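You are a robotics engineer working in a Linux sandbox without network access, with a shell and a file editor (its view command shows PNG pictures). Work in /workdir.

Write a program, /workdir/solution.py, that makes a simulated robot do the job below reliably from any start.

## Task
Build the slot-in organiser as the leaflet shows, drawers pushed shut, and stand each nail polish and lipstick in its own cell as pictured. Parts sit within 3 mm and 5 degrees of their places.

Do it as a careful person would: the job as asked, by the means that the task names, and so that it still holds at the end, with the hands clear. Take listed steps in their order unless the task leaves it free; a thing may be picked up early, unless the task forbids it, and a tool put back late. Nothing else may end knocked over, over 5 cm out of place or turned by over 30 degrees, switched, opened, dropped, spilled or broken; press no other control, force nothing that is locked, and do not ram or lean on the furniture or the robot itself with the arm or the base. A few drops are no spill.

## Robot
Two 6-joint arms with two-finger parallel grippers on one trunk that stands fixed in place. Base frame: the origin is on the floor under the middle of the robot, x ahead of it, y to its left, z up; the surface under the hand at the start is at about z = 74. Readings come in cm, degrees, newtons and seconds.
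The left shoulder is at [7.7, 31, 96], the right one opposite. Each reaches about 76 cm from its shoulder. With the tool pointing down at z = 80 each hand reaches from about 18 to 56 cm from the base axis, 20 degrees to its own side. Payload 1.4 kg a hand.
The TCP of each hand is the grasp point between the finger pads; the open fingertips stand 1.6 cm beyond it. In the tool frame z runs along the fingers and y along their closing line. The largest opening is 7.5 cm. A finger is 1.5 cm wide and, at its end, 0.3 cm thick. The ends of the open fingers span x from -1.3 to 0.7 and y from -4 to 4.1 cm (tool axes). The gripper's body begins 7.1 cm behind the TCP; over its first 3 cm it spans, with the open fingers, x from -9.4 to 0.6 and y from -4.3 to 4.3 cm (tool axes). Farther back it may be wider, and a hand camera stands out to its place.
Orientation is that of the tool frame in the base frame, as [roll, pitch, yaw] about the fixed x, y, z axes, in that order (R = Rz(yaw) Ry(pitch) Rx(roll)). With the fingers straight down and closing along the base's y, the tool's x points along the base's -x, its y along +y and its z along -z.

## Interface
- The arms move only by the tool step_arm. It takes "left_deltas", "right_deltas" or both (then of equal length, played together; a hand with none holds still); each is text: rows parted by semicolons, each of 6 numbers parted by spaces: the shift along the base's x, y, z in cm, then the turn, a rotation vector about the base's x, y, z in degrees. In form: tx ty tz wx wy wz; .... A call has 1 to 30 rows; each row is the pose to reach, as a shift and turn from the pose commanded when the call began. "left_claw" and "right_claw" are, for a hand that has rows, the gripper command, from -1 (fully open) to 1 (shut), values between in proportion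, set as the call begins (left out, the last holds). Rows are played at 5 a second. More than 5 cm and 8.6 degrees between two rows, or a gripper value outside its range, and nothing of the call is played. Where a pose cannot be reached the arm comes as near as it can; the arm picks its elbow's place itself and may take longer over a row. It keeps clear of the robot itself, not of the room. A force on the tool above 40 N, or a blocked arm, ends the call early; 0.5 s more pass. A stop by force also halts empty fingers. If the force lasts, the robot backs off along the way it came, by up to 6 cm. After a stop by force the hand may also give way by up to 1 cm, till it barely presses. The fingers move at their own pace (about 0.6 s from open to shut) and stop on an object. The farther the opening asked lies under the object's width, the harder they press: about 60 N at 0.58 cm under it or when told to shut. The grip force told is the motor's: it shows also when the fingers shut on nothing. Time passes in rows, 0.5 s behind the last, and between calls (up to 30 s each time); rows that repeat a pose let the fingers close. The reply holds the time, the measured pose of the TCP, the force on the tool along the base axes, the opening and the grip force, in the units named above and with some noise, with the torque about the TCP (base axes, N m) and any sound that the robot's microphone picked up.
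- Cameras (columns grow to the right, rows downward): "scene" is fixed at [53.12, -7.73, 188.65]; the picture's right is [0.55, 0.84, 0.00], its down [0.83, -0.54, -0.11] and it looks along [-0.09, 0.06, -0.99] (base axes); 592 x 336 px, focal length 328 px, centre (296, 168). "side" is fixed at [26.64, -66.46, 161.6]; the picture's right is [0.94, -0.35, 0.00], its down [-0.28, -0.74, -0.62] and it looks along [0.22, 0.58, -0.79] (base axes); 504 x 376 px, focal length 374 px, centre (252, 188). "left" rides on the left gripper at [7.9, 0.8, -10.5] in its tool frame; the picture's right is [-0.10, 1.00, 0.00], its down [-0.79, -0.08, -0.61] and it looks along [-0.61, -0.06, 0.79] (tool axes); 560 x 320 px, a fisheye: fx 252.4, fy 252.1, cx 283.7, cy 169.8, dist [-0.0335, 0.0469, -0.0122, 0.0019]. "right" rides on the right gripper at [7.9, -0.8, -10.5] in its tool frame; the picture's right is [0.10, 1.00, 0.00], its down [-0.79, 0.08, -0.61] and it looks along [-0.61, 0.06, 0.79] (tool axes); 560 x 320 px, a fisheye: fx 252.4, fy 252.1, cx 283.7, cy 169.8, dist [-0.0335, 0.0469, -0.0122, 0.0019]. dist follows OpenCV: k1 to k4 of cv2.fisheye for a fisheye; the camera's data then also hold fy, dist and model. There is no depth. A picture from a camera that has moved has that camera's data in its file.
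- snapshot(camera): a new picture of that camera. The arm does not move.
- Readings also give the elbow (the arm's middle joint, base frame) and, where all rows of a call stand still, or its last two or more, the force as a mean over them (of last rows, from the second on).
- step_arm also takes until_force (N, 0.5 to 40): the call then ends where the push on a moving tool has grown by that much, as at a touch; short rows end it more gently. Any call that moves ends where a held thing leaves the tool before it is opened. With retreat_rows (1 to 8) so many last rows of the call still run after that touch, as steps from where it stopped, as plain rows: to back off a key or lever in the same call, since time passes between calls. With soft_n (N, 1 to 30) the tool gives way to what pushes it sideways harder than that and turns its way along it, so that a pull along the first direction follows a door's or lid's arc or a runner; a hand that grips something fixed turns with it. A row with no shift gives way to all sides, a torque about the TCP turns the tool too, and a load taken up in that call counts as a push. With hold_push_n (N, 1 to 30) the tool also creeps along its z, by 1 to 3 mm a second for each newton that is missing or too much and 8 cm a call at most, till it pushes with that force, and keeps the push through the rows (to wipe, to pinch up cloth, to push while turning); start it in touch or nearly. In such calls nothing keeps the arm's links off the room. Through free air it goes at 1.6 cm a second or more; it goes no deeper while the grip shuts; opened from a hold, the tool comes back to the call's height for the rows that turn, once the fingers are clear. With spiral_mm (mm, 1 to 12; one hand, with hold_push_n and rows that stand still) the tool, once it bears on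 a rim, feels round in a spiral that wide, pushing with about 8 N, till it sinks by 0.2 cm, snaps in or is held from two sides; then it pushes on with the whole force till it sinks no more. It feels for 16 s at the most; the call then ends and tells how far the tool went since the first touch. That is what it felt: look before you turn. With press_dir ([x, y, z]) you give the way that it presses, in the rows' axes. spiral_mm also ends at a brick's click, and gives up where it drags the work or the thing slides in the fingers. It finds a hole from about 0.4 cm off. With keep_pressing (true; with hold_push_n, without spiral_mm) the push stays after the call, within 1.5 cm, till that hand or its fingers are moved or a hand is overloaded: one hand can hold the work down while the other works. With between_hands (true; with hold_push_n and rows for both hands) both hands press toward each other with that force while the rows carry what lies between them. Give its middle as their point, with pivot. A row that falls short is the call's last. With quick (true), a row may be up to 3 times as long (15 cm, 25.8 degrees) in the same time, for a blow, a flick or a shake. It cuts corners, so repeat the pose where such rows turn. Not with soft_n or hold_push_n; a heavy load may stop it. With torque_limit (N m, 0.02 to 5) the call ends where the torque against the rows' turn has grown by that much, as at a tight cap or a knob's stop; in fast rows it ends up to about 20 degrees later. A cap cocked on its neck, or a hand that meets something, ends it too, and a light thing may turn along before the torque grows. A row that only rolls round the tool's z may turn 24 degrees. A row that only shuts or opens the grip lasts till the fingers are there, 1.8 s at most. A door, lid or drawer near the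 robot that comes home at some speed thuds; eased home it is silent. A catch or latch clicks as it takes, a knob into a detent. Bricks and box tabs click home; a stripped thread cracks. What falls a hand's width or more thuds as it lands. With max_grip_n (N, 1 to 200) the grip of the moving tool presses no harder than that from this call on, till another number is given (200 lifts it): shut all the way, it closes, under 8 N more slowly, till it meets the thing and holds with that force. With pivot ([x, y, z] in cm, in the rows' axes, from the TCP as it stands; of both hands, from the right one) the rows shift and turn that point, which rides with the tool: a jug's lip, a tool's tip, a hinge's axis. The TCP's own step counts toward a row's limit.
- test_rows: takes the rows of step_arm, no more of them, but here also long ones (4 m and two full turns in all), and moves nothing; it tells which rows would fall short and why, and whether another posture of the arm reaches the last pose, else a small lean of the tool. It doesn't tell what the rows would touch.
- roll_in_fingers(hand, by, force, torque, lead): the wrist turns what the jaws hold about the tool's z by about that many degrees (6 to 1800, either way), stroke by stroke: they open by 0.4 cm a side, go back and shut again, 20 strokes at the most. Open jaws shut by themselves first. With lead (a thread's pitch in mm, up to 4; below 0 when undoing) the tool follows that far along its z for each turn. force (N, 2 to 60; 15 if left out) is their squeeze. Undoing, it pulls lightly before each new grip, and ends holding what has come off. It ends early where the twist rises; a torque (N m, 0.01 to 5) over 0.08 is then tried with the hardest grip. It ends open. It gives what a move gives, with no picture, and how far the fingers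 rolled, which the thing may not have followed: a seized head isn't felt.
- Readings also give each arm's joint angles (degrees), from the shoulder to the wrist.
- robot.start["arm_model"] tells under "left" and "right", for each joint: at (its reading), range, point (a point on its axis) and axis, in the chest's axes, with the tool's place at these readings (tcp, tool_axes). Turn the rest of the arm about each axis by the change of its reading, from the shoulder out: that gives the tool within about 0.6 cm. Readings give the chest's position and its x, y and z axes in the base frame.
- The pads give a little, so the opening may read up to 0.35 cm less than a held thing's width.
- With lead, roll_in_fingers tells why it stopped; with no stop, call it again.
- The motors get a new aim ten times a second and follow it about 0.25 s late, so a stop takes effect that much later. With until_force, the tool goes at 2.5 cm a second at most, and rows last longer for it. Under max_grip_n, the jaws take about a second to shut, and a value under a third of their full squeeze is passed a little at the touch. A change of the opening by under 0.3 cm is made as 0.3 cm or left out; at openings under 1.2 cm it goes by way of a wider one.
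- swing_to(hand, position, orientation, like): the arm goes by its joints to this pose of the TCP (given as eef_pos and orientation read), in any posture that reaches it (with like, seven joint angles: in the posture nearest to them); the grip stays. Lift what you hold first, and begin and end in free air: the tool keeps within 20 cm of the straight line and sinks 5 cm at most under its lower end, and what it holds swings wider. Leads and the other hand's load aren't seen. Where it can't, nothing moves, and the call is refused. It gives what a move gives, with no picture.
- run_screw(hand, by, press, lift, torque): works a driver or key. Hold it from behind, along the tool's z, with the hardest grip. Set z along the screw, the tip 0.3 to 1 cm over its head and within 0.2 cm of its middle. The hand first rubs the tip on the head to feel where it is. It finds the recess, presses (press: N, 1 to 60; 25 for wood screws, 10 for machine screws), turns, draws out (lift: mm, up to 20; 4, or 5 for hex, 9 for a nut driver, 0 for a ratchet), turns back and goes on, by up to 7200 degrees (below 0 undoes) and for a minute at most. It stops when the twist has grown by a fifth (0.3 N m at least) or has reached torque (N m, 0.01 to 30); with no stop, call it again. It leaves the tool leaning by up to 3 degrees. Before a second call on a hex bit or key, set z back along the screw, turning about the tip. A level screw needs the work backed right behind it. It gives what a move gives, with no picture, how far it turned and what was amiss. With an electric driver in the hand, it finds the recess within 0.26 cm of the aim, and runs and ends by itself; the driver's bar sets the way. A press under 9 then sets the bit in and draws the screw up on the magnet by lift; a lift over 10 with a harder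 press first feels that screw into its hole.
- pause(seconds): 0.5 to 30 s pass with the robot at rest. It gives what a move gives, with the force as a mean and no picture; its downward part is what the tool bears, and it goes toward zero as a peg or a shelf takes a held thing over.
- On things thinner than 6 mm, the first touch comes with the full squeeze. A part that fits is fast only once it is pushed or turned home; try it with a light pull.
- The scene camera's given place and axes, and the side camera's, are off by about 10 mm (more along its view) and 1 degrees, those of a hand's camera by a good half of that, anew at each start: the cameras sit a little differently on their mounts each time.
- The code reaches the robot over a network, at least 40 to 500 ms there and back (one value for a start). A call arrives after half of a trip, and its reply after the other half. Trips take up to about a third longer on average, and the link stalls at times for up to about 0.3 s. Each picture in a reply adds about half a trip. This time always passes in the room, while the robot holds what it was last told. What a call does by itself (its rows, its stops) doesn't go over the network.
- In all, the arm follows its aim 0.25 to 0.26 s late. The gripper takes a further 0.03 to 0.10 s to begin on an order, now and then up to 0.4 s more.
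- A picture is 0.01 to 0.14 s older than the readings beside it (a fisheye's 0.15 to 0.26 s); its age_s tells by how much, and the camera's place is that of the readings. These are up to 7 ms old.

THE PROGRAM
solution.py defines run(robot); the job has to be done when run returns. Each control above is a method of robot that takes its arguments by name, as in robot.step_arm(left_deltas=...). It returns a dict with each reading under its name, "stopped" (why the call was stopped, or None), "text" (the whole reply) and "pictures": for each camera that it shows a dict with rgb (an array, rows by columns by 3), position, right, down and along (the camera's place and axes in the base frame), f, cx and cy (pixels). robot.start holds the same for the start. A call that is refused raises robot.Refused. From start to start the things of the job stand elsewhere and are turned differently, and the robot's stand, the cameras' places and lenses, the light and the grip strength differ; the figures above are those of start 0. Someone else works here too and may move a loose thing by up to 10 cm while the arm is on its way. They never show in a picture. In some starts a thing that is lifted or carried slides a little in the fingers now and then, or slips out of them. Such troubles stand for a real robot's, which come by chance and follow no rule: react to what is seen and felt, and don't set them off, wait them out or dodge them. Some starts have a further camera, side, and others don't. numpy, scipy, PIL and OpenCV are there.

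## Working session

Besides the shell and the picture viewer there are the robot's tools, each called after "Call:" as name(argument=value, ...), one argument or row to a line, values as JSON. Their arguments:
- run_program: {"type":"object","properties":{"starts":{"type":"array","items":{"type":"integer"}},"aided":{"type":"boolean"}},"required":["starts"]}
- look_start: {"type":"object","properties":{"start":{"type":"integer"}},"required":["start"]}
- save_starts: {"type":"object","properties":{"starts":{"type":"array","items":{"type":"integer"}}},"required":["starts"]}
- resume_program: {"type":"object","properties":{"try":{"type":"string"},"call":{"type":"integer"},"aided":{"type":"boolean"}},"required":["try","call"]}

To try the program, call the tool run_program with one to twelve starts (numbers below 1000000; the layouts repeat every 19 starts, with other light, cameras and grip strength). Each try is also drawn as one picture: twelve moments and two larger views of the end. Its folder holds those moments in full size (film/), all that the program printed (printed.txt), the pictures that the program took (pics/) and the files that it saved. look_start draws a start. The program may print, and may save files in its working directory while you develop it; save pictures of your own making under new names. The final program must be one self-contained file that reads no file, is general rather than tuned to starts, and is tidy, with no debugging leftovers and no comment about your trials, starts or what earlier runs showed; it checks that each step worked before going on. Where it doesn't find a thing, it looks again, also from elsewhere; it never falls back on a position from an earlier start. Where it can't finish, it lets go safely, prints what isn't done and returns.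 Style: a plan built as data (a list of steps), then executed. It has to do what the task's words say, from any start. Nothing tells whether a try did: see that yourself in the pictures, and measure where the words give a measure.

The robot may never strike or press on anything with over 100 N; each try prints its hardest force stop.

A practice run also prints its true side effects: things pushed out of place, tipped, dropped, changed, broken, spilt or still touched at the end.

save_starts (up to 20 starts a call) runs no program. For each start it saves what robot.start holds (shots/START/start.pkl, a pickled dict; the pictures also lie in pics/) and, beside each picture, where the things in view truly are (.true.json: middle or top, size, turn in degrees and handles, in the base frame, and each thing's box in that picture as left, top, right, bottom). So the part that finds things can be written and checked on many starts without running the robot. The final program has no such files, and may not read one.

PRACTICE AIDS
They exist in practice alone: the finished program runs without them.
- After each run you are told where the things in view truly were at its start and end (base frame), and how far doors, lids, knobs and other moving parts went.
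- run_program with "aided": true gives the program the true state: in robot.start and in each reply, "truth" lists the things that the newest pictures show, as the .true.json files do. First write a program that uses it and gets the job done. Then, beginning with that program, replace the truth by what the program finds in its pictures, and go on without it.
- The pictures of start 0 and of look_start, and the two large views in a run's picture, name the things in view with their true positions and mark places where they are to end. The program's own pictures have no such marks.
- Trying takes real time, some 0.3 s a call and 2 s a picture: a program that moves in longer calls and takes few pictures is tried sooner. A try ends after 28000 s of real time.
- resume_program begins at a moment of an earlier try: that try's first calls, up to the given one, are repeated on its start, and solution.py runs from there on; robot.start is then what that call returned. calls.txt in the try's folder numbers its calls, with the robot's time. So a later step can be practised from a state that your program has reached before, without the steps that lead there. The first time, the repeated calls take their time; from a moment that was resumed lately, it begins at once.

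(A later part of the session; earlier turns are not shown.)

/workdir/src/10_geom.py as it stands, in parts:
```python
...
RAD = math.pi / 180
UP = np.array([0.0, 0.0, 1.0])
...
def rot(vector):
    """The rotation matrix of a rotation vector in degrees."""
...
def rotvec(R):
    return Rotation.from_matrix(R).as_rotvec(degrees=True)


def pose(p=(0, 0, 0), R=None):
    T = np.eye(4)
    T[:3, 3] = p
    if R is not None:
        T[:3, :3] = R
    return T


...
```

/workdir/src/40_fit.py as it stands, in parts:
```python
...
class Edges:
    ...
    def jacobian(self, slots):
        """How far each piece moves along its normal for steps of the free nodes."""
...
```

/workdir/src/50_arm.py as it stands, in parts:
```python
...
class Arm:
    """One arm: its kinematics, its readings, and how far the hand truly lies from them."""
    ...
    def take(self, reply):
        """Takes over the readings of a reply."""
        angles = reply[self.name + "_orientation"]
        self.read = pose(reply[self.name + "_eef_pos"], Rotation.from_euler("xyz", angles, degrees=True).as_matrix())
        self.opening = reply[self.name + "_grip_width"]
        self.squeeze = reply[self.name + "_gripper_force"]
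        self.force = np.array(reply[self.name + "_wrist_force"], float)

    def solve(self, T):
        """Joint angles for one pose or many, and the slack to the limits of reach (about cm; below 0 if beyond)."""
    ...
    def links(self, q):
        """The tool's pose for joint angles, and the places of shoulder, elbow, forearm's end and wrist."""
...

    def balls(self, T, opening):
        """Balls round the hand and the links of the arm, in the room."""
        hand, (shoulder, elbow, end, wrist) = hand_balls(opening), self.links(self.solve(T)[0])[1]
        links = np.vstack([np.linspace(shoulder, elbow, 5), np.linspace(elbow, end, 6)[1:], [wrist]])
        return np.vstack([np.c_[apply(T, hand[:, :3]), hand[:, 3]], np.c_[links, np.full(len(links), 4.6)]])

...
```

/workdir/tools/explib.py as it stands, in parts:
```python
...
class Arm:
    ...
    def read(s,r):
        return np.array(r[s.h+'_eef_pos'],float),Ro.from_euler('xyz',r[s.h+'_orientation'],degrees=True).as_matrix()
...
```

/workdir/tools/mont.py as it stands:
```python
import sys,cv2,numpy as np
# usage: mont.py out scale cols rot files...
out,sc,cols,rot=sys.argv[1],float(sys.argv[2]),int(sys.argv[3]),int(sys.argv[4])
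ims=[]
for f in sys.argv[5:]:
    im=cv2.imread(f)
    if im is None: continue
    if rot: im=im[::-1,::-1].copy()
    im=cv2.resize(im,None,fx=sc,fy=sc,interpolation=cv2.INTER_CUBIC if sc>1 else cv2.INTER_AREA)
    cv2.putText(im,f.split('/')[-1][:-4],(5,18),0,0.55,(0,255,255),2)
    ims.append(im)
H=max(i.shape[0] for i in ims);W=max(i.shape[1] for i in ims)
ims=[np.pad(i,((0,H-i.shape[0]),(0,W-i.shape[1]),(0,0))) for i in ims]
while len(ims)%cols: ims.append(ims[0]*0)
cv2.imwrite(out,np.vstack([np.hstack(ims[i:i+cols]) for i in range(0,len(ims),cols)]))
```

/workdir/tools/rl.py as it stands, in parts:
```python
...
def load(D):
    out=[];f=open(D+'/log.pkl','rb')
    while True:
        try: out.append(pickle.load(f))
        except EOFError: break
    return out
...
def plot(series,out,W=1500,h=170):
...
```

```bash
cd /workdir; for s in 0 12 7; do echo == $s; head -36 runs/007_start$s/printed.txt | cut -c1-230; done; python3 tools/mont.py v/a.png 0.8 2 0 runs/007_start12/L004.jpg runs/007_start12/L005.jpg runs/007_start12/L006.jpg runs/007_start0/L010.jpg
```

```text
== 0
True [-0.3   0.11 -0.67 -0.06 -0.18 -0.16]
True [-0.15 -0.35 -0.02 -0.19 -0.25 -0.43]
grasp (0, 0, 5.1) 180 0 -14
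  c1 t5 l n19 at [62.25 26.65 90.32] lag [0.13 0.15 0.36] [ 0.1 -0.5 -0.1] F [-3.  0. -0.] w 7.49/0 
 L1 c2 0.2s l[-0.06  0.27  0.41 -2.44 -0.61  0.94] | back pa 0.99/123 side pa 0.93/33 side pa 0.92/25 long di 0.85/96 short d 0.73/53 short d 0.70/50 short d 0.68/59
  TRUTH [('back pan', [63.7, 26.5, 77.5], -90.0, 0)]
  c4 t6 l n1 at [62.08 26.59 89.77] lag [-0.04  0.09 -0.19] [-0.1  0.2 -0.1] F [-1.  1. -0.] w 2.62/0 
  c5 t9 l n9 at [62.78 26.52 84.19] lag [-0.13  0.15  0.19] [ 0.4 -0.  -0.2] F [ 1. -0.  0.] w 2.62/0 
 L2 c6 0.2s l[ 0.04  0.07 -0.01  0.14  0.01  0.02] | back pa 0.93/155 side pa 0.98/30 side pa 1.00/53 long di 0.70/144 short d 0.72/69 short d 0.70/75 short d 0.67/75
  c7 t10 l n4 at [63.6  26.5  81.82] lag [0.02 0.11 0.23] [ 0.2 -0.1 -0.1] F [-0. -1.  0.] w 2.62/0 
 L3 c8 0.2s l[ 0.04  0.04 -0.03  0.26  0.04 -0.  ] | back pa 0.83/146 side pa 0.87/22 side pa 0.98/65 long di 0.69/166 short d 0.72/75 short d 0.65/78 short d 0.66/77
off [-0.13 -0.13 -0.25  0.24  0.03  0.22]
  c9 t14 l n13 at [63.39 26.34 80.96] lag [-0.13  0.08 -0.35] [0.1 0.3 0.2] F [-1. -0. -0.] w 2.62/0 
 L4 c10 0.2s l[ 0.01  0.01 -0.    0.05  0.01  0.01] | back pa 0.68/163 side pa 0.83/13 side pa 0.99/68 long di 0.67/172 short d 0.71/77 short d 0.63/82 short d 0.65/78
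off [ 0.07  0.29  0.52 -0.21 -0.03 -0.34]
  c11 t17 l n6 at [62.9  26.34 81.3 ] lag [-0.62  0.08 -0.01] [ 0.1  1.6 -0.3] F [-3.  1.  0.] w 0.61/10 
 L5 c12 0.2s l[ 0.    0.03 -0.01 -0.03  0.    0.04] | back pa 0.33/99 side pa 1.00/23 side pa 1.00/38 long di 0.69/165 short d 0.70/76 short d 0.68/86 short d 0.67/81
  TRUTH [('back pan', [63.3, 26.5, 77.6], -90.0, 10)]
  c14 t19 l n5 at [62.85 26.36 81.37] lag [-0.12 -0.04 -0.46] [0.1 0.2 0.1] F [-1. -0. -2.] w 0.61/9 
  TRUTH [('back pan', [63.3, 26.5, 77.6], -90.0, 10)]
  c17 t20 l n4 at [62.79 26.44 81.56] lag [-0.18  0.04 -0.77] [0.4 0.6 0.1] F [-2. -0. -2.] w 0.61/9 
  TRUTH [('back pan', [63.2, 26.5, 77.7], -90.0, 10)]
  c20 t22 l n4 at [62.78 26.47 81.61] lag [-0.19  0.07 -1.22] [0.4 0.9 0.2] F [-1.  0. -2.] w 0.61/8 
  TRUTH [('back pan', [63.2, 26.5, 77.7], -90.0, 10)]
  c23 t24 l n8 at [62.68 26.46 82.7 ] lag [-0.29  0.06 -1.13] [0.4 1.3 0.2] F [-0. -1. -2.] w 0.57/8 
  TRUTH [('back pan', [63.1, 26.6, 78.8], -90.0, 11)]
  c26 t26 l n4 at [62.71 26.47 82.86] lag [-0.26  0.07 -0.97] [0.4 1.  0.2] F [ 2.  0. -0.] w 0.53/59 
  TRUTH [('back pan', [63.1, 26.6, 79.0], -90.0, 11)]
  c28 t28 l n5 at [61.84 26.46 86.75] lag [-0.27  0.01 -1.05] [0.2 1.4 0.1] F [ 3.  0. -0.] w 0.53/60 
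 L6 c29 0.2s l[ 0.04  0.04 -0.03  0.11  0.01  0.1 ] | back pa 0.98/77 side pa 0.95/29 side pa 0.93/32 long di 0.92/118 short d 0.75/62 short d 0.74/63 short d 0.70/66
grip [ 0.15 -0.03  0.15 -0.41 -1.68  0.14]
  TRUTH [('back pan', [62.3, 26.6, 82.9], -90.0, 12)]
grasp (0, 0, 1.65) -90 0 0
  c31 t32 r n16 at [51.66 -4.92 86.5 ] lag [-0.04  0.28  0.3 ] [ 0.2 -0.3  0.4] F [-1. -0.  0.] w 7.49/0 
  TRUTH [('organise', [51.7, -5.2, 75.0], 14.0, 0)]
 L7 c33 0.1s r[-0.28 -0.27  0.19  1.87 -0.24 -1.62] | organis 0.96/307
== 12
True [-0.2  -0.05 -0.32  0.22 -0.28  0.12]
True [-0.32 -0.04  0.42  0.26  0.04 -0.06]
grasp (0, 0, 5.1) 0 0 32
  c1 t5 l n22 at [67.68 31.18 89.43] lag [-0.05  0.22  0.28] [-0.3 -0.2  0.4] F [-2. -0.  1.] w 7.50/0 
 L1 c2 0.2s l[-0.15 -0.6   0.58  3.55  2.14 -1.53] | back pa 0.78/158 side pa 0.89/84 side pa 0.72/65 long di 0.99/66 short d 0.94/75 short d 0.94/41 short d 0.77/68
  TRUTH [('back pan', [71.2, 30.9, 77.5], -91.0, 0)]
  c4 t7 l n1 at [67.7  31.13 89.4 ] lag [-0.03  0.17  0.25] [-0.  -0.1  0.1] F [-1. -0. -0.] w 2.58/0 
  c5 t9 l n8 at [69.37 30.96 84.36] lag [ 0.15 -0.1   0.52] [-0.  -0.4 -0.1] F [-0. -0.  0.] w 2.58/0 
 L2 c6 0.2s l[-0.31  0.02  0.09  0.27 -0.2   0.03] | back pa 0.79/164 side pa 0.98/92 side pa 0.84/34 long di 0.82/133 short d 0.75/86 short d 0.76/68 short d 0.67/86
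  c7 t10 l n4 at [70.47 31.15 82.02] lag [-0.02 -0.24  0.24] [-0.1 -0.1 -0.2] F [-2.  0. -0.] w 2.58/0 
 L3 c8 0.2s l[-0.06 -0.05  0.   -0.11 -0.02  0.01] | back pa 0.77/165 side pa 0.97/98 side pa 0.89/21 long di 0.79/160 short d 0.65/70 short d 0.67/74 short d 0.55/68
off [-0.21  0.01 -0.2  -0.26 -0.15  0.06]
  c9 t14 l n13 at [70.43 31.51 81.17] lag [-0.15 -0.09 -0.43] [-0.1  0.4 -0. ] F [-0.  1.  0.] w 2.58/0 
 L4 c10 0.2s l[ 0.05 -0.03  0.02  0.05  0.03 -0.03] | back pa 0.72/135 side pa 0.98/103 side pa 0.77/13 long di 0.76/153 short d 0.66/75 short d 0.67/67 short d 0.53/70
off [ 0.2  -0.53  0.55  0.6   0.13 -0.1 ]
  c11 t17 l n6 at [70.34 31.54 81.42] lag [-0.24 -0.06 -0.18] [-0.   0.7 -0. ] F [-1. -1.  1.] w 1.12/7 
 L5 c12 0.2s l[-0.03 -0.01 -0.04  0.02 -0.02  0.02] | back pa 0.10/110 side pa 0.98/102 side pa 0.85/21 long di 0.71/156 short d 0.64/78 short d 0.67/67 short d 0.55/75
  TRUTH [('back pan', [70.8, 30.9, 77.5], -91.0, 8)]
  c14 t19 l n4 at [70.24 31.58 81.47] lag [-0.06 -0.09 -0.38] [-0.   0.4 -0.1] F [ 1.  0. -0.] w 1.08/5 
  TRUTH [('back pan', [70.8, 30.9, 77.5], -91.0, 9)]
  c17 t21 l n4 at [70.21 31.57 81.62] lag [-0.09 -0.1  -0.73] [-0.1  0.5 -0.1] F [ 3. -0.  0.] w 0.98/27 
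  TRUTH [('back pan', [70.8, 30.9, 77.5], -91.0, 9)]
  c20 t22 l n4 at [70.17 31.59 81.66] lag [-0.13 -0.08 -1.19] [-0.1  0.6 -0.1] F [ 1. -0. -1.] w 0.98/26 
  TRUTH [('back pan', [70.8, 30.9, 77.6], -91.0, 10)]
  c23 t25 l n8 at [69.84 31.49 81.81] lag [-0.46 -0.18 -2.04] [-0.3  1.6 -0.5] F [ 1. -0. -2.] w 0.94/24 
  TRUTH [('back pan', [70.4, 30.8, 77.6], -91.0, 10)]
  c26 t26 l n4 at [69.71 31.43 81.96] lag [-0.59 -0.24 -1.89] [-0.3  2.  -0.6] F [ 2.  0. -3.] w 0.86/58 
  TRUTH [('back pan', [70.3, 30.8, 77.8], -91.0, 12)]
  c28 t28 l n5 at [67.53 31.3  84.22] lag [-0.72 -0.17 -2.36] [-0.2  2.9 -0.7] F [ 3. -0. -3.] w 0.68/51 
 L6 c29 0.2s l[ 0.02  0.07  0.11 -0.21  0.01  0.03] | back pa 0.79/58 side pa 0.00/98 side pa 0.00/35 long di 0.00/69 short d 0.00/98 short d 0.00/61 short d 0.15/84
grip [-0.04  0.03 -0.05 -0.18  0.48  0.01]
  TRUTH [('back pan', [68.3, 30.7, 80.1], -91.0, 18)]
grasp (0, -3, 1.65) 90 -40 2
  c31 t34 r n27 at [53.66  3.95 85.04] lag [ 0.05 -0.14  0.14] [ 0.1 -0.1  0.1] F [ 1.  0. -0.] w 7.50/0 
  TRUTH [('organise', [59.9, 2.2, 75.0], -108.0, 0)]
 L7 c33 0.1s r[-0.04 -0.7   0.77  1.27  1.3  -0.06] | organis 0.83/352
== 7
True [ 0.25 -0.18 -1.14 -0.15  0.02  0.33]
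True [ 0.3   0.04  1.36 -0.21  0.34  0.04]
grasp (0, 0, 5.1) 180 0 -28
  c1 t5 l n21 at [65.36 15.76 89.64] lag [-0.17  0.11  0.26] [ 0.1 -0.  -0.4] F [-1.  1. -1.] w 7.51/0 
 L1 c2 0.2s l[-0.3  -0.05  0.48 -1.32 -0.71 -1.77] | back pa 0.78/141 side pa 0.85/49 side pa 1.00/65 long di 1.00/71 short d 0.92/44 short d 0.80/66 short d 0.69/68
  TRUTH [('back pan', [68.6, 15.6, 77.5], -91.0, 0)]
  c4 t8 l n1 at [65.47 15.77 89.6 ] lag [-0.06  0.12  0.22] [-0.  -0.2  0. ] F [0. 1. 0.] w 2.54/0 
  c5 t11 l n8 at [66.43 15.41 84.1 ] lag [0.06 0.11 0.53] [-0.1 -0.4  0.7] F [-1.  0.  0.] w 2.54/0 
 L2 c6 0.2s l[ 0.05  0.06 -0.15  0.32 -0.03 -0.02] | back pa 0.78/164 side pa 0.62/47 side pa 0.87/88 long di 1.00/68 short d 0.81/59 short d 0.70/91 short d 0.65/89
  c7 t13 l n4 at [67.75 15.24 81.58] lag [ 0.05 -0.14  0.32] [-0.2 -0.5  0.1] F [-1.  1.  0.] w 2.54/0 
 L3 c8 0.2s l[0.19 0.06 0.01 0.08 0.1  0.11] | back pa 0.78/167 side pa 0.86/34 side pa 0.98/95 long di 0.85/140 short d 0.77/73 short d 0.60/80 short d 0.56/69
off [ 0.35 -0.08 -0.29  0.52  0.29 -0.01]
  c9 t17 l n13 at [67.61 15.7  80.59] lag [-0.16 -0.03 -0.38] [-0.   0.3 -0. ] F [ 1. -1.  0.] w 2.54/0 
 L4 c10 0.2s l[-0.07  0.04 -0.01  0.03  0.04 -0.02] | back pa 0.73/150 side pa 0.74/34 side pa 0.81/91 long di 0.76/145 short d 0.74/78 short d 0.58/75 short d 0.55/67
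off [-0.19  0.6   0.52 -0.75 -0.08  0.12]
  c11 t21 l n6 at [67.64 15.69 80.77] lag [-0.13 -0.04 -0.2 ] [-0.   0.2 -0.2] F [-0.  1.  2.] w 1.06/10 
 L5 c12 0.2s l[-0.02 -0.   -0.    0.06 -0.03  0.02] | back pa 0.05/120 side pa 0.70/48 side pa 0.80/90 long di 0.85/145 short d 0.74/77 short d 0.61/75 short d 0.56/66
  TRUTH [('back pan', [68.3, 15.6, 77.5], -91.0, 7)]
  c14 t24 l n4 at [67.45 15.7  80.87] lag [-0.09 -0.01 -0.38] [ 0.1  0.4 -0.1] F [1. 0. 1.] w 0.99/6 
  TRUTH [('back pan', [68.2, 15.6, 77.5], -91.0, 9)]
  c17 t27 l n4 at [67.38 15.71 80.93] lag [-0.16  0.   -0.82] [ 0.1  0.7 -0. ] F [-1.  0. -1.] w 0.97/6 
  TRUTH [('back pan', [68.2, 15.6, 77.6], -91.0, 10)]
  c20 t30 l n4 at [67.34 15.76 81.07] lag [-0.2   0.05 -1.18] [0.2 0.9 0.1] F [-1.  0. -2.] w 0.95/4 
  TRUTH [('back pan', [68.1, 15.7, 77.7], -92.0, 10)]
  c23 t34 l n8 at [67.13 15.81 81.77] lag [-0.41  0.1  -1.48] [0.6 1.6 0.2] F [ 0. -1. -1.] w 0.65/20 
  TRUTH [('back pan', [68.2, 15.7, 77.6], -91.0, 10)]
  c26 t37 l n4 at [67.13 15.81 81.78] lag [-0.41  0.1  -1.47] [0.6 1.6 0.2] F [ 1. -1. -1.] w 0.65/21 
  TRUTH [('back pan', [68.2, 15.7, 77.6], -91.0, 10)]
  c28 t40 l n5 at [64.8  16.3  83.47] lag [-1.03  0.48 -3.01] [0.8 3.8 1. ] F [ 2.  0. -4.] w 0.54/54 
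 L6 c29 0.2s l[ 0.    0.17 -0.16 -0.33  0.08  0.08] | back pa 0.75/97 side pa 0.00/55 side pa 0.00/79 long di 0.00/64 short d 0.00/56 short d 0.00/75 short d 0.14/90
grip [ 0.02  0.03 -0.12  0.01 -0.61  0.8 ]
  TRUTH [('back pan', [65.9, 16.3, 79.2], -91.0, 13)]
grasp (0, 0, 1.65) 90 0 0
  c31 t47 r n24 at [ 51.59 -13.29  86.35] lag [ 0.09 -0.19  0.15] [-0.1 -0.1  0. ] F [5. 2. 0.] w 7.51/0 
  TRUTH [('organise', [51.5, -13.1, 75.0], -31.0, 0)]
 L7 c33 0.1s r[-0.   -0.13  0.13  0.49  0.6  -1.22] | organis 0.96/314
```

View /workdir/v/a.png

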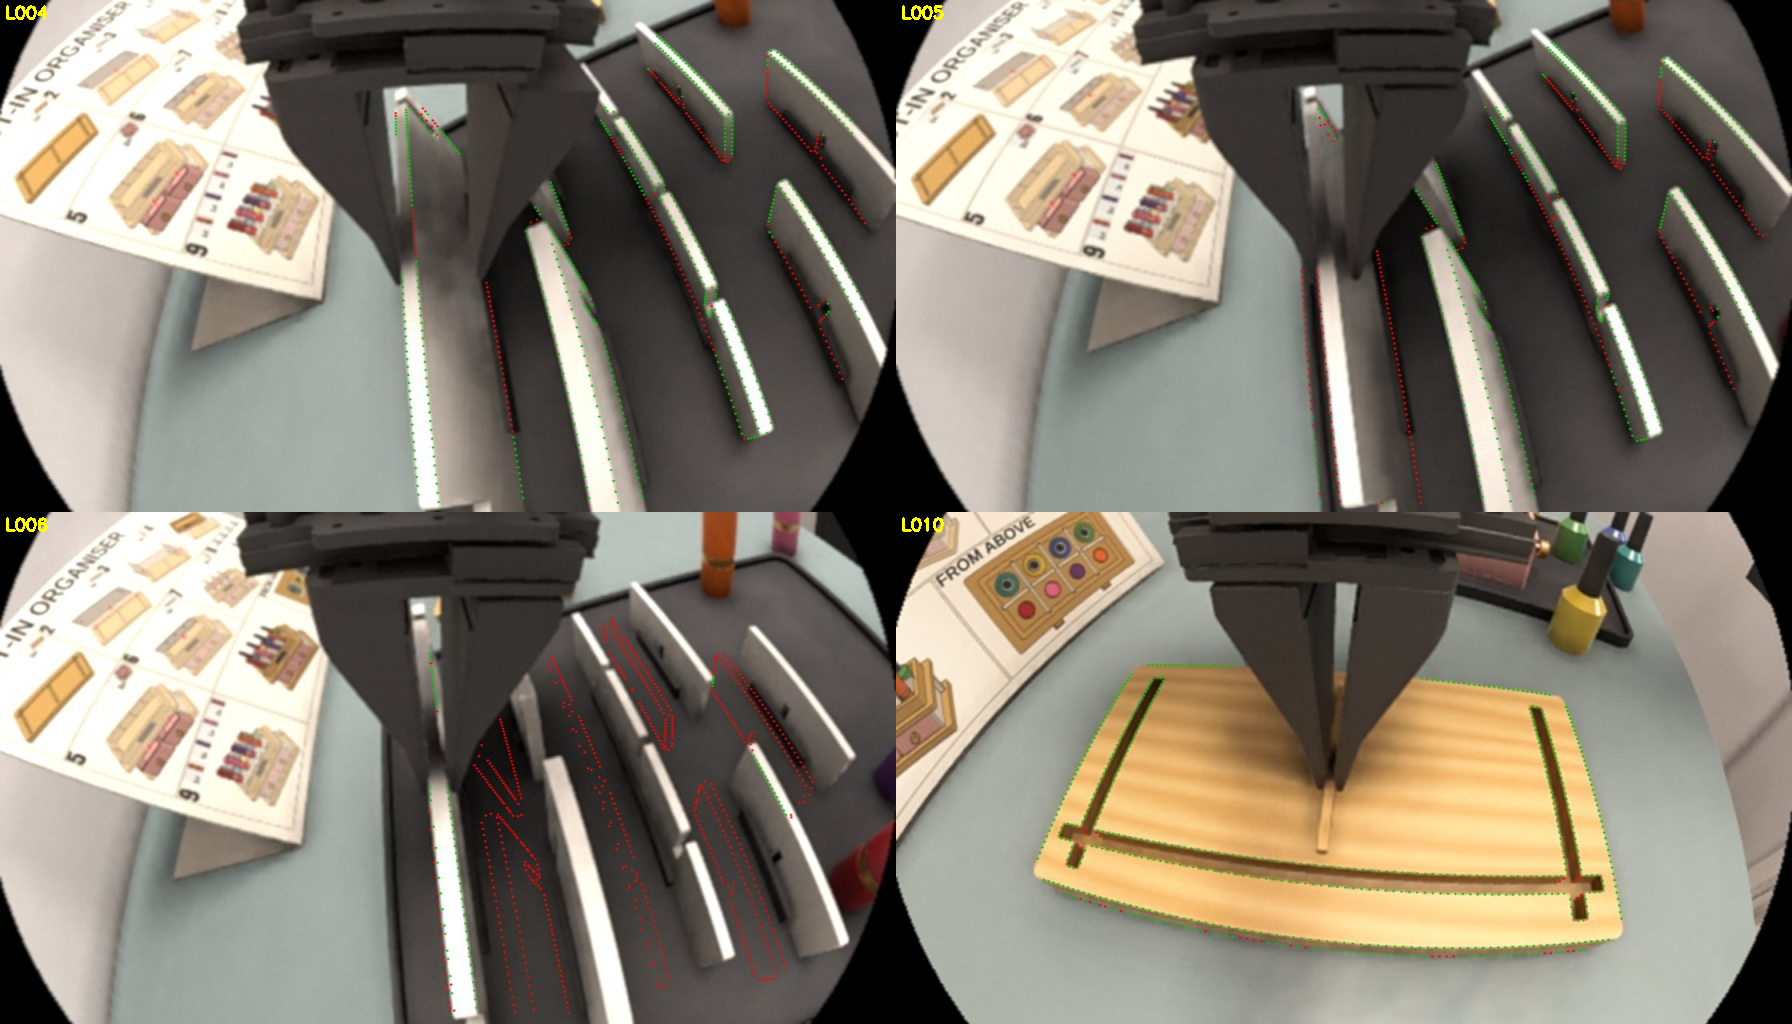

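```bash
cd /workdir; python3 - <<'E'
s=open('src/50_arm.py').read()
s=s.replace('''    def balls(self, T, opening):''','''    def jacobian(self, q):
        """The shift (cm) and turn (degrees) of the tool for a degree of each joint, in the room's axes."""
        T, points = self.links(q)
        plane = rot((0, 0, self.side * q[0]))
        swing = plane @ rot((0, q[1] + q[2] + q[3] - 180, 0))[:, 0]
        axes = np.array([self.side * UP, *[plane[:, 1]] * 3, -self.side * swing, self.side * T[:3, 2]])
        levers = T[:3, 3] - np.array([self.foot, *points, points[3]])
        return np.vstack([np.cross(axes, levers).T * RAD, axes.T])

    def balls(self, T, opening):''')
open('src/50_arm.py','w').write(s)
E
cat > tools/stiff.py <<'E'
from core import *
def series(D):
    L=load(D); arms={h:Arm(h,L[0][2]) for h in ('left','right')}; out=[]
    for n,(name,kw,r) in enumerate(L):
        if name!='step_arm': continue
        for h,a in arms.items():
            a.take(r)
            if h+'_deltas' in kw:
                d=np.array(kw[h+'_deltas'].split(';')[-1].split(),float)
                if r['stopped'] or 'as far as' in r['text']: a.aim=a.read.copy(); a.bad=True
                else: a.aim=pose(a.aim[:3,3]+d[:3],rot(d[3:])@a.aim[:3,:3])
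                if getattr(a,'bad',0): continue
                q=a.solve(a.read)[0]; J=a.jacobian(q)
                tau=J[:3].T@a.force/RAD/100+J[3:].T@np.array(r[h+'_moment'])
                out.append((n,h,q,a.solve(a.aim)[0]-q,tau,a.force,a.read))
    return out
if __name__=='__main__':
    d=pickle.load(open('shots/0/start.pkl','rb'))
    for h in('left','right'):
        a=Arm(h,d); q=np.array([10,30,80,40,70,20.]); T=a.links(q)[0]
        N=np.array([np.r_[a.links(q+e)[0][:3,3]-T[:3,3],rotvec(a.links(q+e)[0][:3,:3]@T[:3,:3].T)]/1e-3 for e in np.eye(6)*1e-3]).T
        print(np.abs(N-a.jacobian(q)).max())
    S=sum([series(D) for D in sys.argv[1:]],[])
    dq=np.array([s[3] for s in S]); tau=np.array([s[4] for s in S])
    for j in range(6):
        A=np.c_[dq[:,j],np.ones(len(S))]; x=np.linalg.lstsq(A,tau[:,j],rcond=None)[0]
        print(j,'k Nm/rad %.1f'%(-x[0]/RAD),'off %.3f'%x[1],'res %.3f'%(tau[:,j]-A@x).std(),'dq range',dq[:,j].min().round(2),dq[:,j].max().round(2))
    plot([(f'q{j}',[dq[:,j]/dq[:,j].std(),-tau[:,j]/tau[:,j].std()]) for j in range(6)],'v/a.png',1200,130)
E
python3 tools/stiff.py runs/007_start*
```

```text
7.004413746070082e-06
7.004413746070082e-06
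0 k Nm/rad 51.3 off 0.031 res 0.322 dq range -0.29 0.25
1 k Nm/rad 39.3 off 0.072 res 0.574 dq range -1.95 1.12
2 k Nm/rad 24.6 off -0.016 res 0.520 dq range -1.49 0.65
3 k Nm/rad 5.4 off 0.043 res 0.368 dq range -2.1 1.77
4 k Nm/rad 4.4 off -0.011 res 0.105 dq range -0.55 0.62
5 k Nm/rad 6.0 off -0.003 res 0.070 dq range -0.71 0.82
```

```bash
cd /workdir && ls -la . src tools exp runs && cat src/10_geom.py src/20_cam.py
```

```text
.:
total 92
drwxr-xr-x 10 agent agent  4096 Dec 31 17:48 .
drwxr-xr-x 22 root  root   4096 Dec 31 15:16 ..
drwxr-xr-x  2 agent agent  4096 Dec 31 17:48 exp
drwxr-xr-x  2 agent agent  4096 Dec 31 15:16 pics
drwxr-xr-x 10 agent agent  4096 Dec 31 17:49 runs
drwxr-xr-x 21 agent agent  4096 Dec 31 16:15 shots
-rw-r--r--  1 agent agent 53074 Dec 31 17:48 solution.py
drwxr-xr-x  2 agent agent  4096 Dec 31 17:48 src
drwxr-xr-x  3 agent agent  4096 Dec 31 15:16 start0
drwxr-xr-x  2 agent agent  4096 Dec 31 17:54 tools
drwxr-xr-x  2 agent agent  4096 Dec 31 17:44 v

exp:
total 12
drwxr-xr-x  2 agent agent 4096 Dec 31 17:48 .
drwxr-xr-x 10 agent agent 4096 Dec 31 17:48 ..
-rw-r--r--  1 agent agent 3052 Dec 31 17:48 e1.py

runs:
total 40
drwxr-xr-x 10 agent agent 4096 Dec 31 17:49 .
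drwxr-xr-x 10 agent agent 4096 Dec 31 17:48 ..
drwxr-xr-x  3 agent agent 4096 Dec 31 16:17 002_start1
drwxr-xr-x  4 agent agent 4096 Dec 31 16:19 003_start0
drwxr-xr-x  4 agent agent 4096 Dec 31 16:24 004_start0
drwxr-xr-x  4 agent agent 4096 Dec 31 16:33 005_start0
drwxr-xr-x  4 agent agent 4096 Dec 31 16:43 006_start0
drwxr-xr-x  4 agent agent 4096 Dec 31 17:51 007_start0
drwxr-xr-x  4 agent agent 4096 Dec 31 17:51 007_start12
drwxr-xr-x  4 agent agent 4096 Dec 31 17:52 007_start7

src:
total 64
drwxr-xr-x  2 agent agent  4096 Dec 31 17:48 .
drwxr-xr-x 10 agent agent  4096 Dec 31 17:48 ..
-rw-r--r--  1 agent agent  2788 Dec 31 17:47 10_geom.py
-rw-r--r--  1 agent agent  2732 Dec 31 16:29 20_cam.py
-rw-r--r--  1 agent agent  8612 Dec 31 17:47 30_shapes.py
-rw-r--r--  1 agent agent  2533 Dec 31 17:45 35_gripper.py
-rw-r--r--  1 agent agent 11710 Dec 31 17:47 40_fit.py
-rw-r--r--  1 agent agent  8150 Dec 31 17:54 50_arm.py
-rw-r--r--  1 agent agent 10617 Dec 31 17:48 60_world.py

tools:
total 116
drwxr-xr-x  2 agent agent 4096 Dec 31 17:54 .
drwxr-xr-x 10 agent agent 4096 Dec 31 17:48 ..
-rw-r--r--  1 agent agent  858 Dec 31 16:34 an1.py
-rw-r--r--  1 agent agent 1065 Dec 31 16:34 an2.py
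-rw-r--r--  1 agent agent  446 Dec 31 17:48 build.py
-rw-r--r--  1 agent agent 1442 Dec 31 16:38 core.py
-rw-r--r--  1 agent agent  608 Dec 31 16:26 crop.py
-rw-r--r--  1 agent agent 2652 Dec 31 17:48 devkit.py
-rw-r--r--  1 agent agent  750 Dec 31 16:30 devlog.py
-rw-r--r--  1 agent agent 1441 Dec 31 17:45 dims.py
-rw-r--r--  1 agent agent 2803 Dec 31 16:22 explib.py
-rw-r--r--  1 agent agent 1297 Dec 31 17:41 f1.py
-rw-r--r--  1 agent agent 3350 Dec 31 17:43 f2.py
-rw-r--r--  1 agent agent  186 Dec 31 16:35 fing.py
-rw-r--r--  1 agent agent  380 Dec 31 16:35 g.py
-rw-r--r--  1 agent agent 1533 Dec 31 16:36 g2.py
-rw-r--r--  1 agent agent  971 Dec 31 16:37 g3.py
-rw-r--r--  1 agent agent 1189 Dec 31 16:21 k0.py
-rw-r--r--  1 agent agent  716 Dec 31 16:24 mont.py
-rw-r--r--  1 agent agent 1728 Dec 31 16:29 pnp.py
-rw-r--r--  1 agent agent 1794 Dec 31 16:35 rl.py
-rw-r--r--  1 agent agent 1619 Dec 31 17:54 stiff.py
-rw-r--r--  1 agent agent 1253 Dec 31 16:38 t1.py
-rw-r--r--  1 agent agent 1007 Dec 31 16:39 t2.py
-rw-r--r--  1 agent agent 1190 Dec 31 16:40 t3.py
-rw-r--r--  1 agent agent 2373 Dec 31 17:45 t4.py
-rw-r--r--  1 agent agent  724 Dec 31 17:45 t5.py
-rw-r--r--  1 agent agent  889 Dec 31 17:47 t6.py
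-rw-r--r--  1 agent agent 1174 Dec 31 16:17 tab.py
import itertools
import math

import cv2
import numpy as np
from scipy import ndimage
from scipy.spatial import ConvexHull, cKDTree
from scipy.spatial.transform import Rotation

# ----------------------------------------------------------------------------------------------
# Poses: 4 x 4 matrices, in centimetres and degrees
# ----------------------------------------------------------------------------------------------

RAD = math.pi / 180
UP = np.array([0.0, 0.0, 1.0])


def unit(v):
    v = np.asarray(v, float)
    return v / (np.linalg.norm(v, axis=-1, keepdims=True) + 1e-12)


def rot(vector):
    """The rotation matrix of a rotation vector in degrees."""
    v = np.asarray(vector, float) * RAD
    angle = math.sqrt(v @ v)
    if angle < 1e-12:
        return np.eye(3)
    x, y, z = v / angle
    k = np.array([[0, -z, y], [z, 0, -x], [-y, x, 0]])
    return np.eye(3) + math.sin(angle) * k + (1 - math.cos(angle)) * k @ k


def rotvec(R):
    return Rotation.from_matrix(R).as_rotvec(degrees=True)


def pose(p=(0, 0, 0), R=None):
    T = np.eye(4)
    T[:3, 3] = p
    if R is not None:
        T[:3, :3] = R
    return T


def shift(x=0.0, y=0.0, z=0.0):
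    return pose((x, y, z))


def turn(x=0.0, y=0.0, z=0.0):
    return pose(R=rot((x, y, z)))


def flat(x, y, z, yaw):
    return pose((x, y, z), rot((0, 0, yaw)))


def inv(T):
    return pose(-T[:3, :3].T @ T[:3, 3], T[:3, :3].T)


def apply(T, points):
    return np.asarray(points, float) @ T[:3, :3].T + T[:3, 3]


def about(point, vector):
    """The turn by a rotation vector about a point."""
    return pose(point, rot(vector)) @ pose(-np.asarray(point, float))


def rotated(covariance, R):
    both = np.kron(np.eye(2), R)
    return both @ covariance @ both.T


def step(six):
    return pose(six[:3], rot(six[3:]))


def offset(A, B):
    """Shift and turn that lead from A to B, in the axes of A."""
    D = inv(A) @ B
    return np.r_[D[:3, 3], rotvec(D[:3, :3])]


def blend(A, B, share):
    R = rot(share * rotvec(B[:3, :3] @ A[:3, :3].T)) @ A[:3, :3]
    return pose(A[:3, 3] + share * (B[:3, 3] - A[:3, 3]), R)


def apart(A, B):
    """Distance and angle between two poses."""
    d = offset(A, B)
    return np.linalg.norm(d[:3]), np.linalg.norm(d[3:])


def yaw_of(T):
    return math.degrees(math.atan2(T[1, 0], T[0, 0]))


def tilt_of(T):
    return math.degrees(math.acos(min(1.0, max(-1.0, T[2, 2]))))


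def wrap(angle):
    return (angle + 180.0) % 360.0 - 180.0


def skew(v):
    return np.array([[0, -v[2], v[1]], [v[2], 0, -v[0]], [-v[1], v[0], 0]])


def adjoint(T):
    """Carries a small step (cm, degrees) in the axes of T over to the outer axes."""
    A = np.zeros((6, 6))
    A[:3, :3] = A[3:, 3:] = T[:3, :3]
    A[:3, 3:] = skew(T[:3, 3]) @ T[:3, :3] * RAD
    return A


# ----------------------------------------------------------------------------------------------
# Pictures
# ----------------------------------------------------------------------------------------------


class Picture:
    """One picture with its lens and the camera's place as the robot gives it."""

    def __init__(self, data):
        axes = np.column_stack([data["right"], data["down"], data["along"]])
        self.T = pose(data["position"], Rotation.from_matrix(axes).as_matrix())
        self.f = np.array([data["f"], data.get("fy", data["f"])], float)
        self.centre = np.array([data["cx"], data["cy"]], float) - 0.5
        self.fisheye = data.get("model") == "fisheye"
        self.dist = np.array(data["dist"], float) if data.get("dist") is not None else None
        self.rgb = np.asarray(data["rgb"])[:, :, :3].astype(np.float32)
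        self.size = np.array(self.rgb.shape[1::-1])

    def _bent(self, angle):
        a, k = angle * angle, self.dist
        return angle * (1 + a * (k[0] + a * (k[1] + a * (k[2] + a * k[3]))))

    def project(self, P):
        """Pixels of points given in the camera's axes."""
        if self.fisheye:
            r = np.hypot(P[..., 0], P[..., 1]) + 1e-9
            scale = self._bent(np.minimum(np.arctan2(r, P[..., 2]), 1.6)) / r
        else:
            scale = 1 / np.maximum(P[..., 2], 1e-3)
        return P[..., :2] * scale[..., None] * self.f + self.centre

    def rays(self, pixels):
        """Unit directions of pixels, in the camera's axes."""
        m = (np.asarray(pixels, float) - self.centre) / self.f
        if not self.fisheye:
            return unit(np.concatenate([m, np.ones(m.shape[:-1] + (1,))], -1))
        r = np.linalg.norm(m, axis=-1, keepdims=True) + 1e-9
        angles = np.linspace(0, 1.6, 400)
        angle = np.interp(r, self._bent(angles), angles)
        return np.concatenate([m / r * np.sin(angle), np.cos(angle)], -1)

    def inside(self, pixels, border=3):
        ok = ((pixels > border) & (pixels < self.size - 1 - border)).all(-1)
        if self.fisheye:
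            ok &= np.linalg.norm(pixels - self.centre, axis=-1) < 0.485 * self.size[0] - border
        return ok

    def colours(self, pixels, image=None):
        """The picture's values at pixels of any array shape."""
        image = self.rgb if image is None else image
        spots = np.asarray(pixels, np.float32).reshape(-1, 2)
        count = len(spots)
        spots = np.pad(spots, ((0, 1024 - count % 1024), (0, 0))).reshape(-1, 1024, 2)
        values = cv2.remap(image, spots, None, cv2.INTER_LINEAR, borderMode=cv2.BORDER_REPLICATE)
        return values.reshape((-1,) + image.shape[2:])[:count].reshape(np.shape(pixels)[:-1] + image.shape[2:])
```

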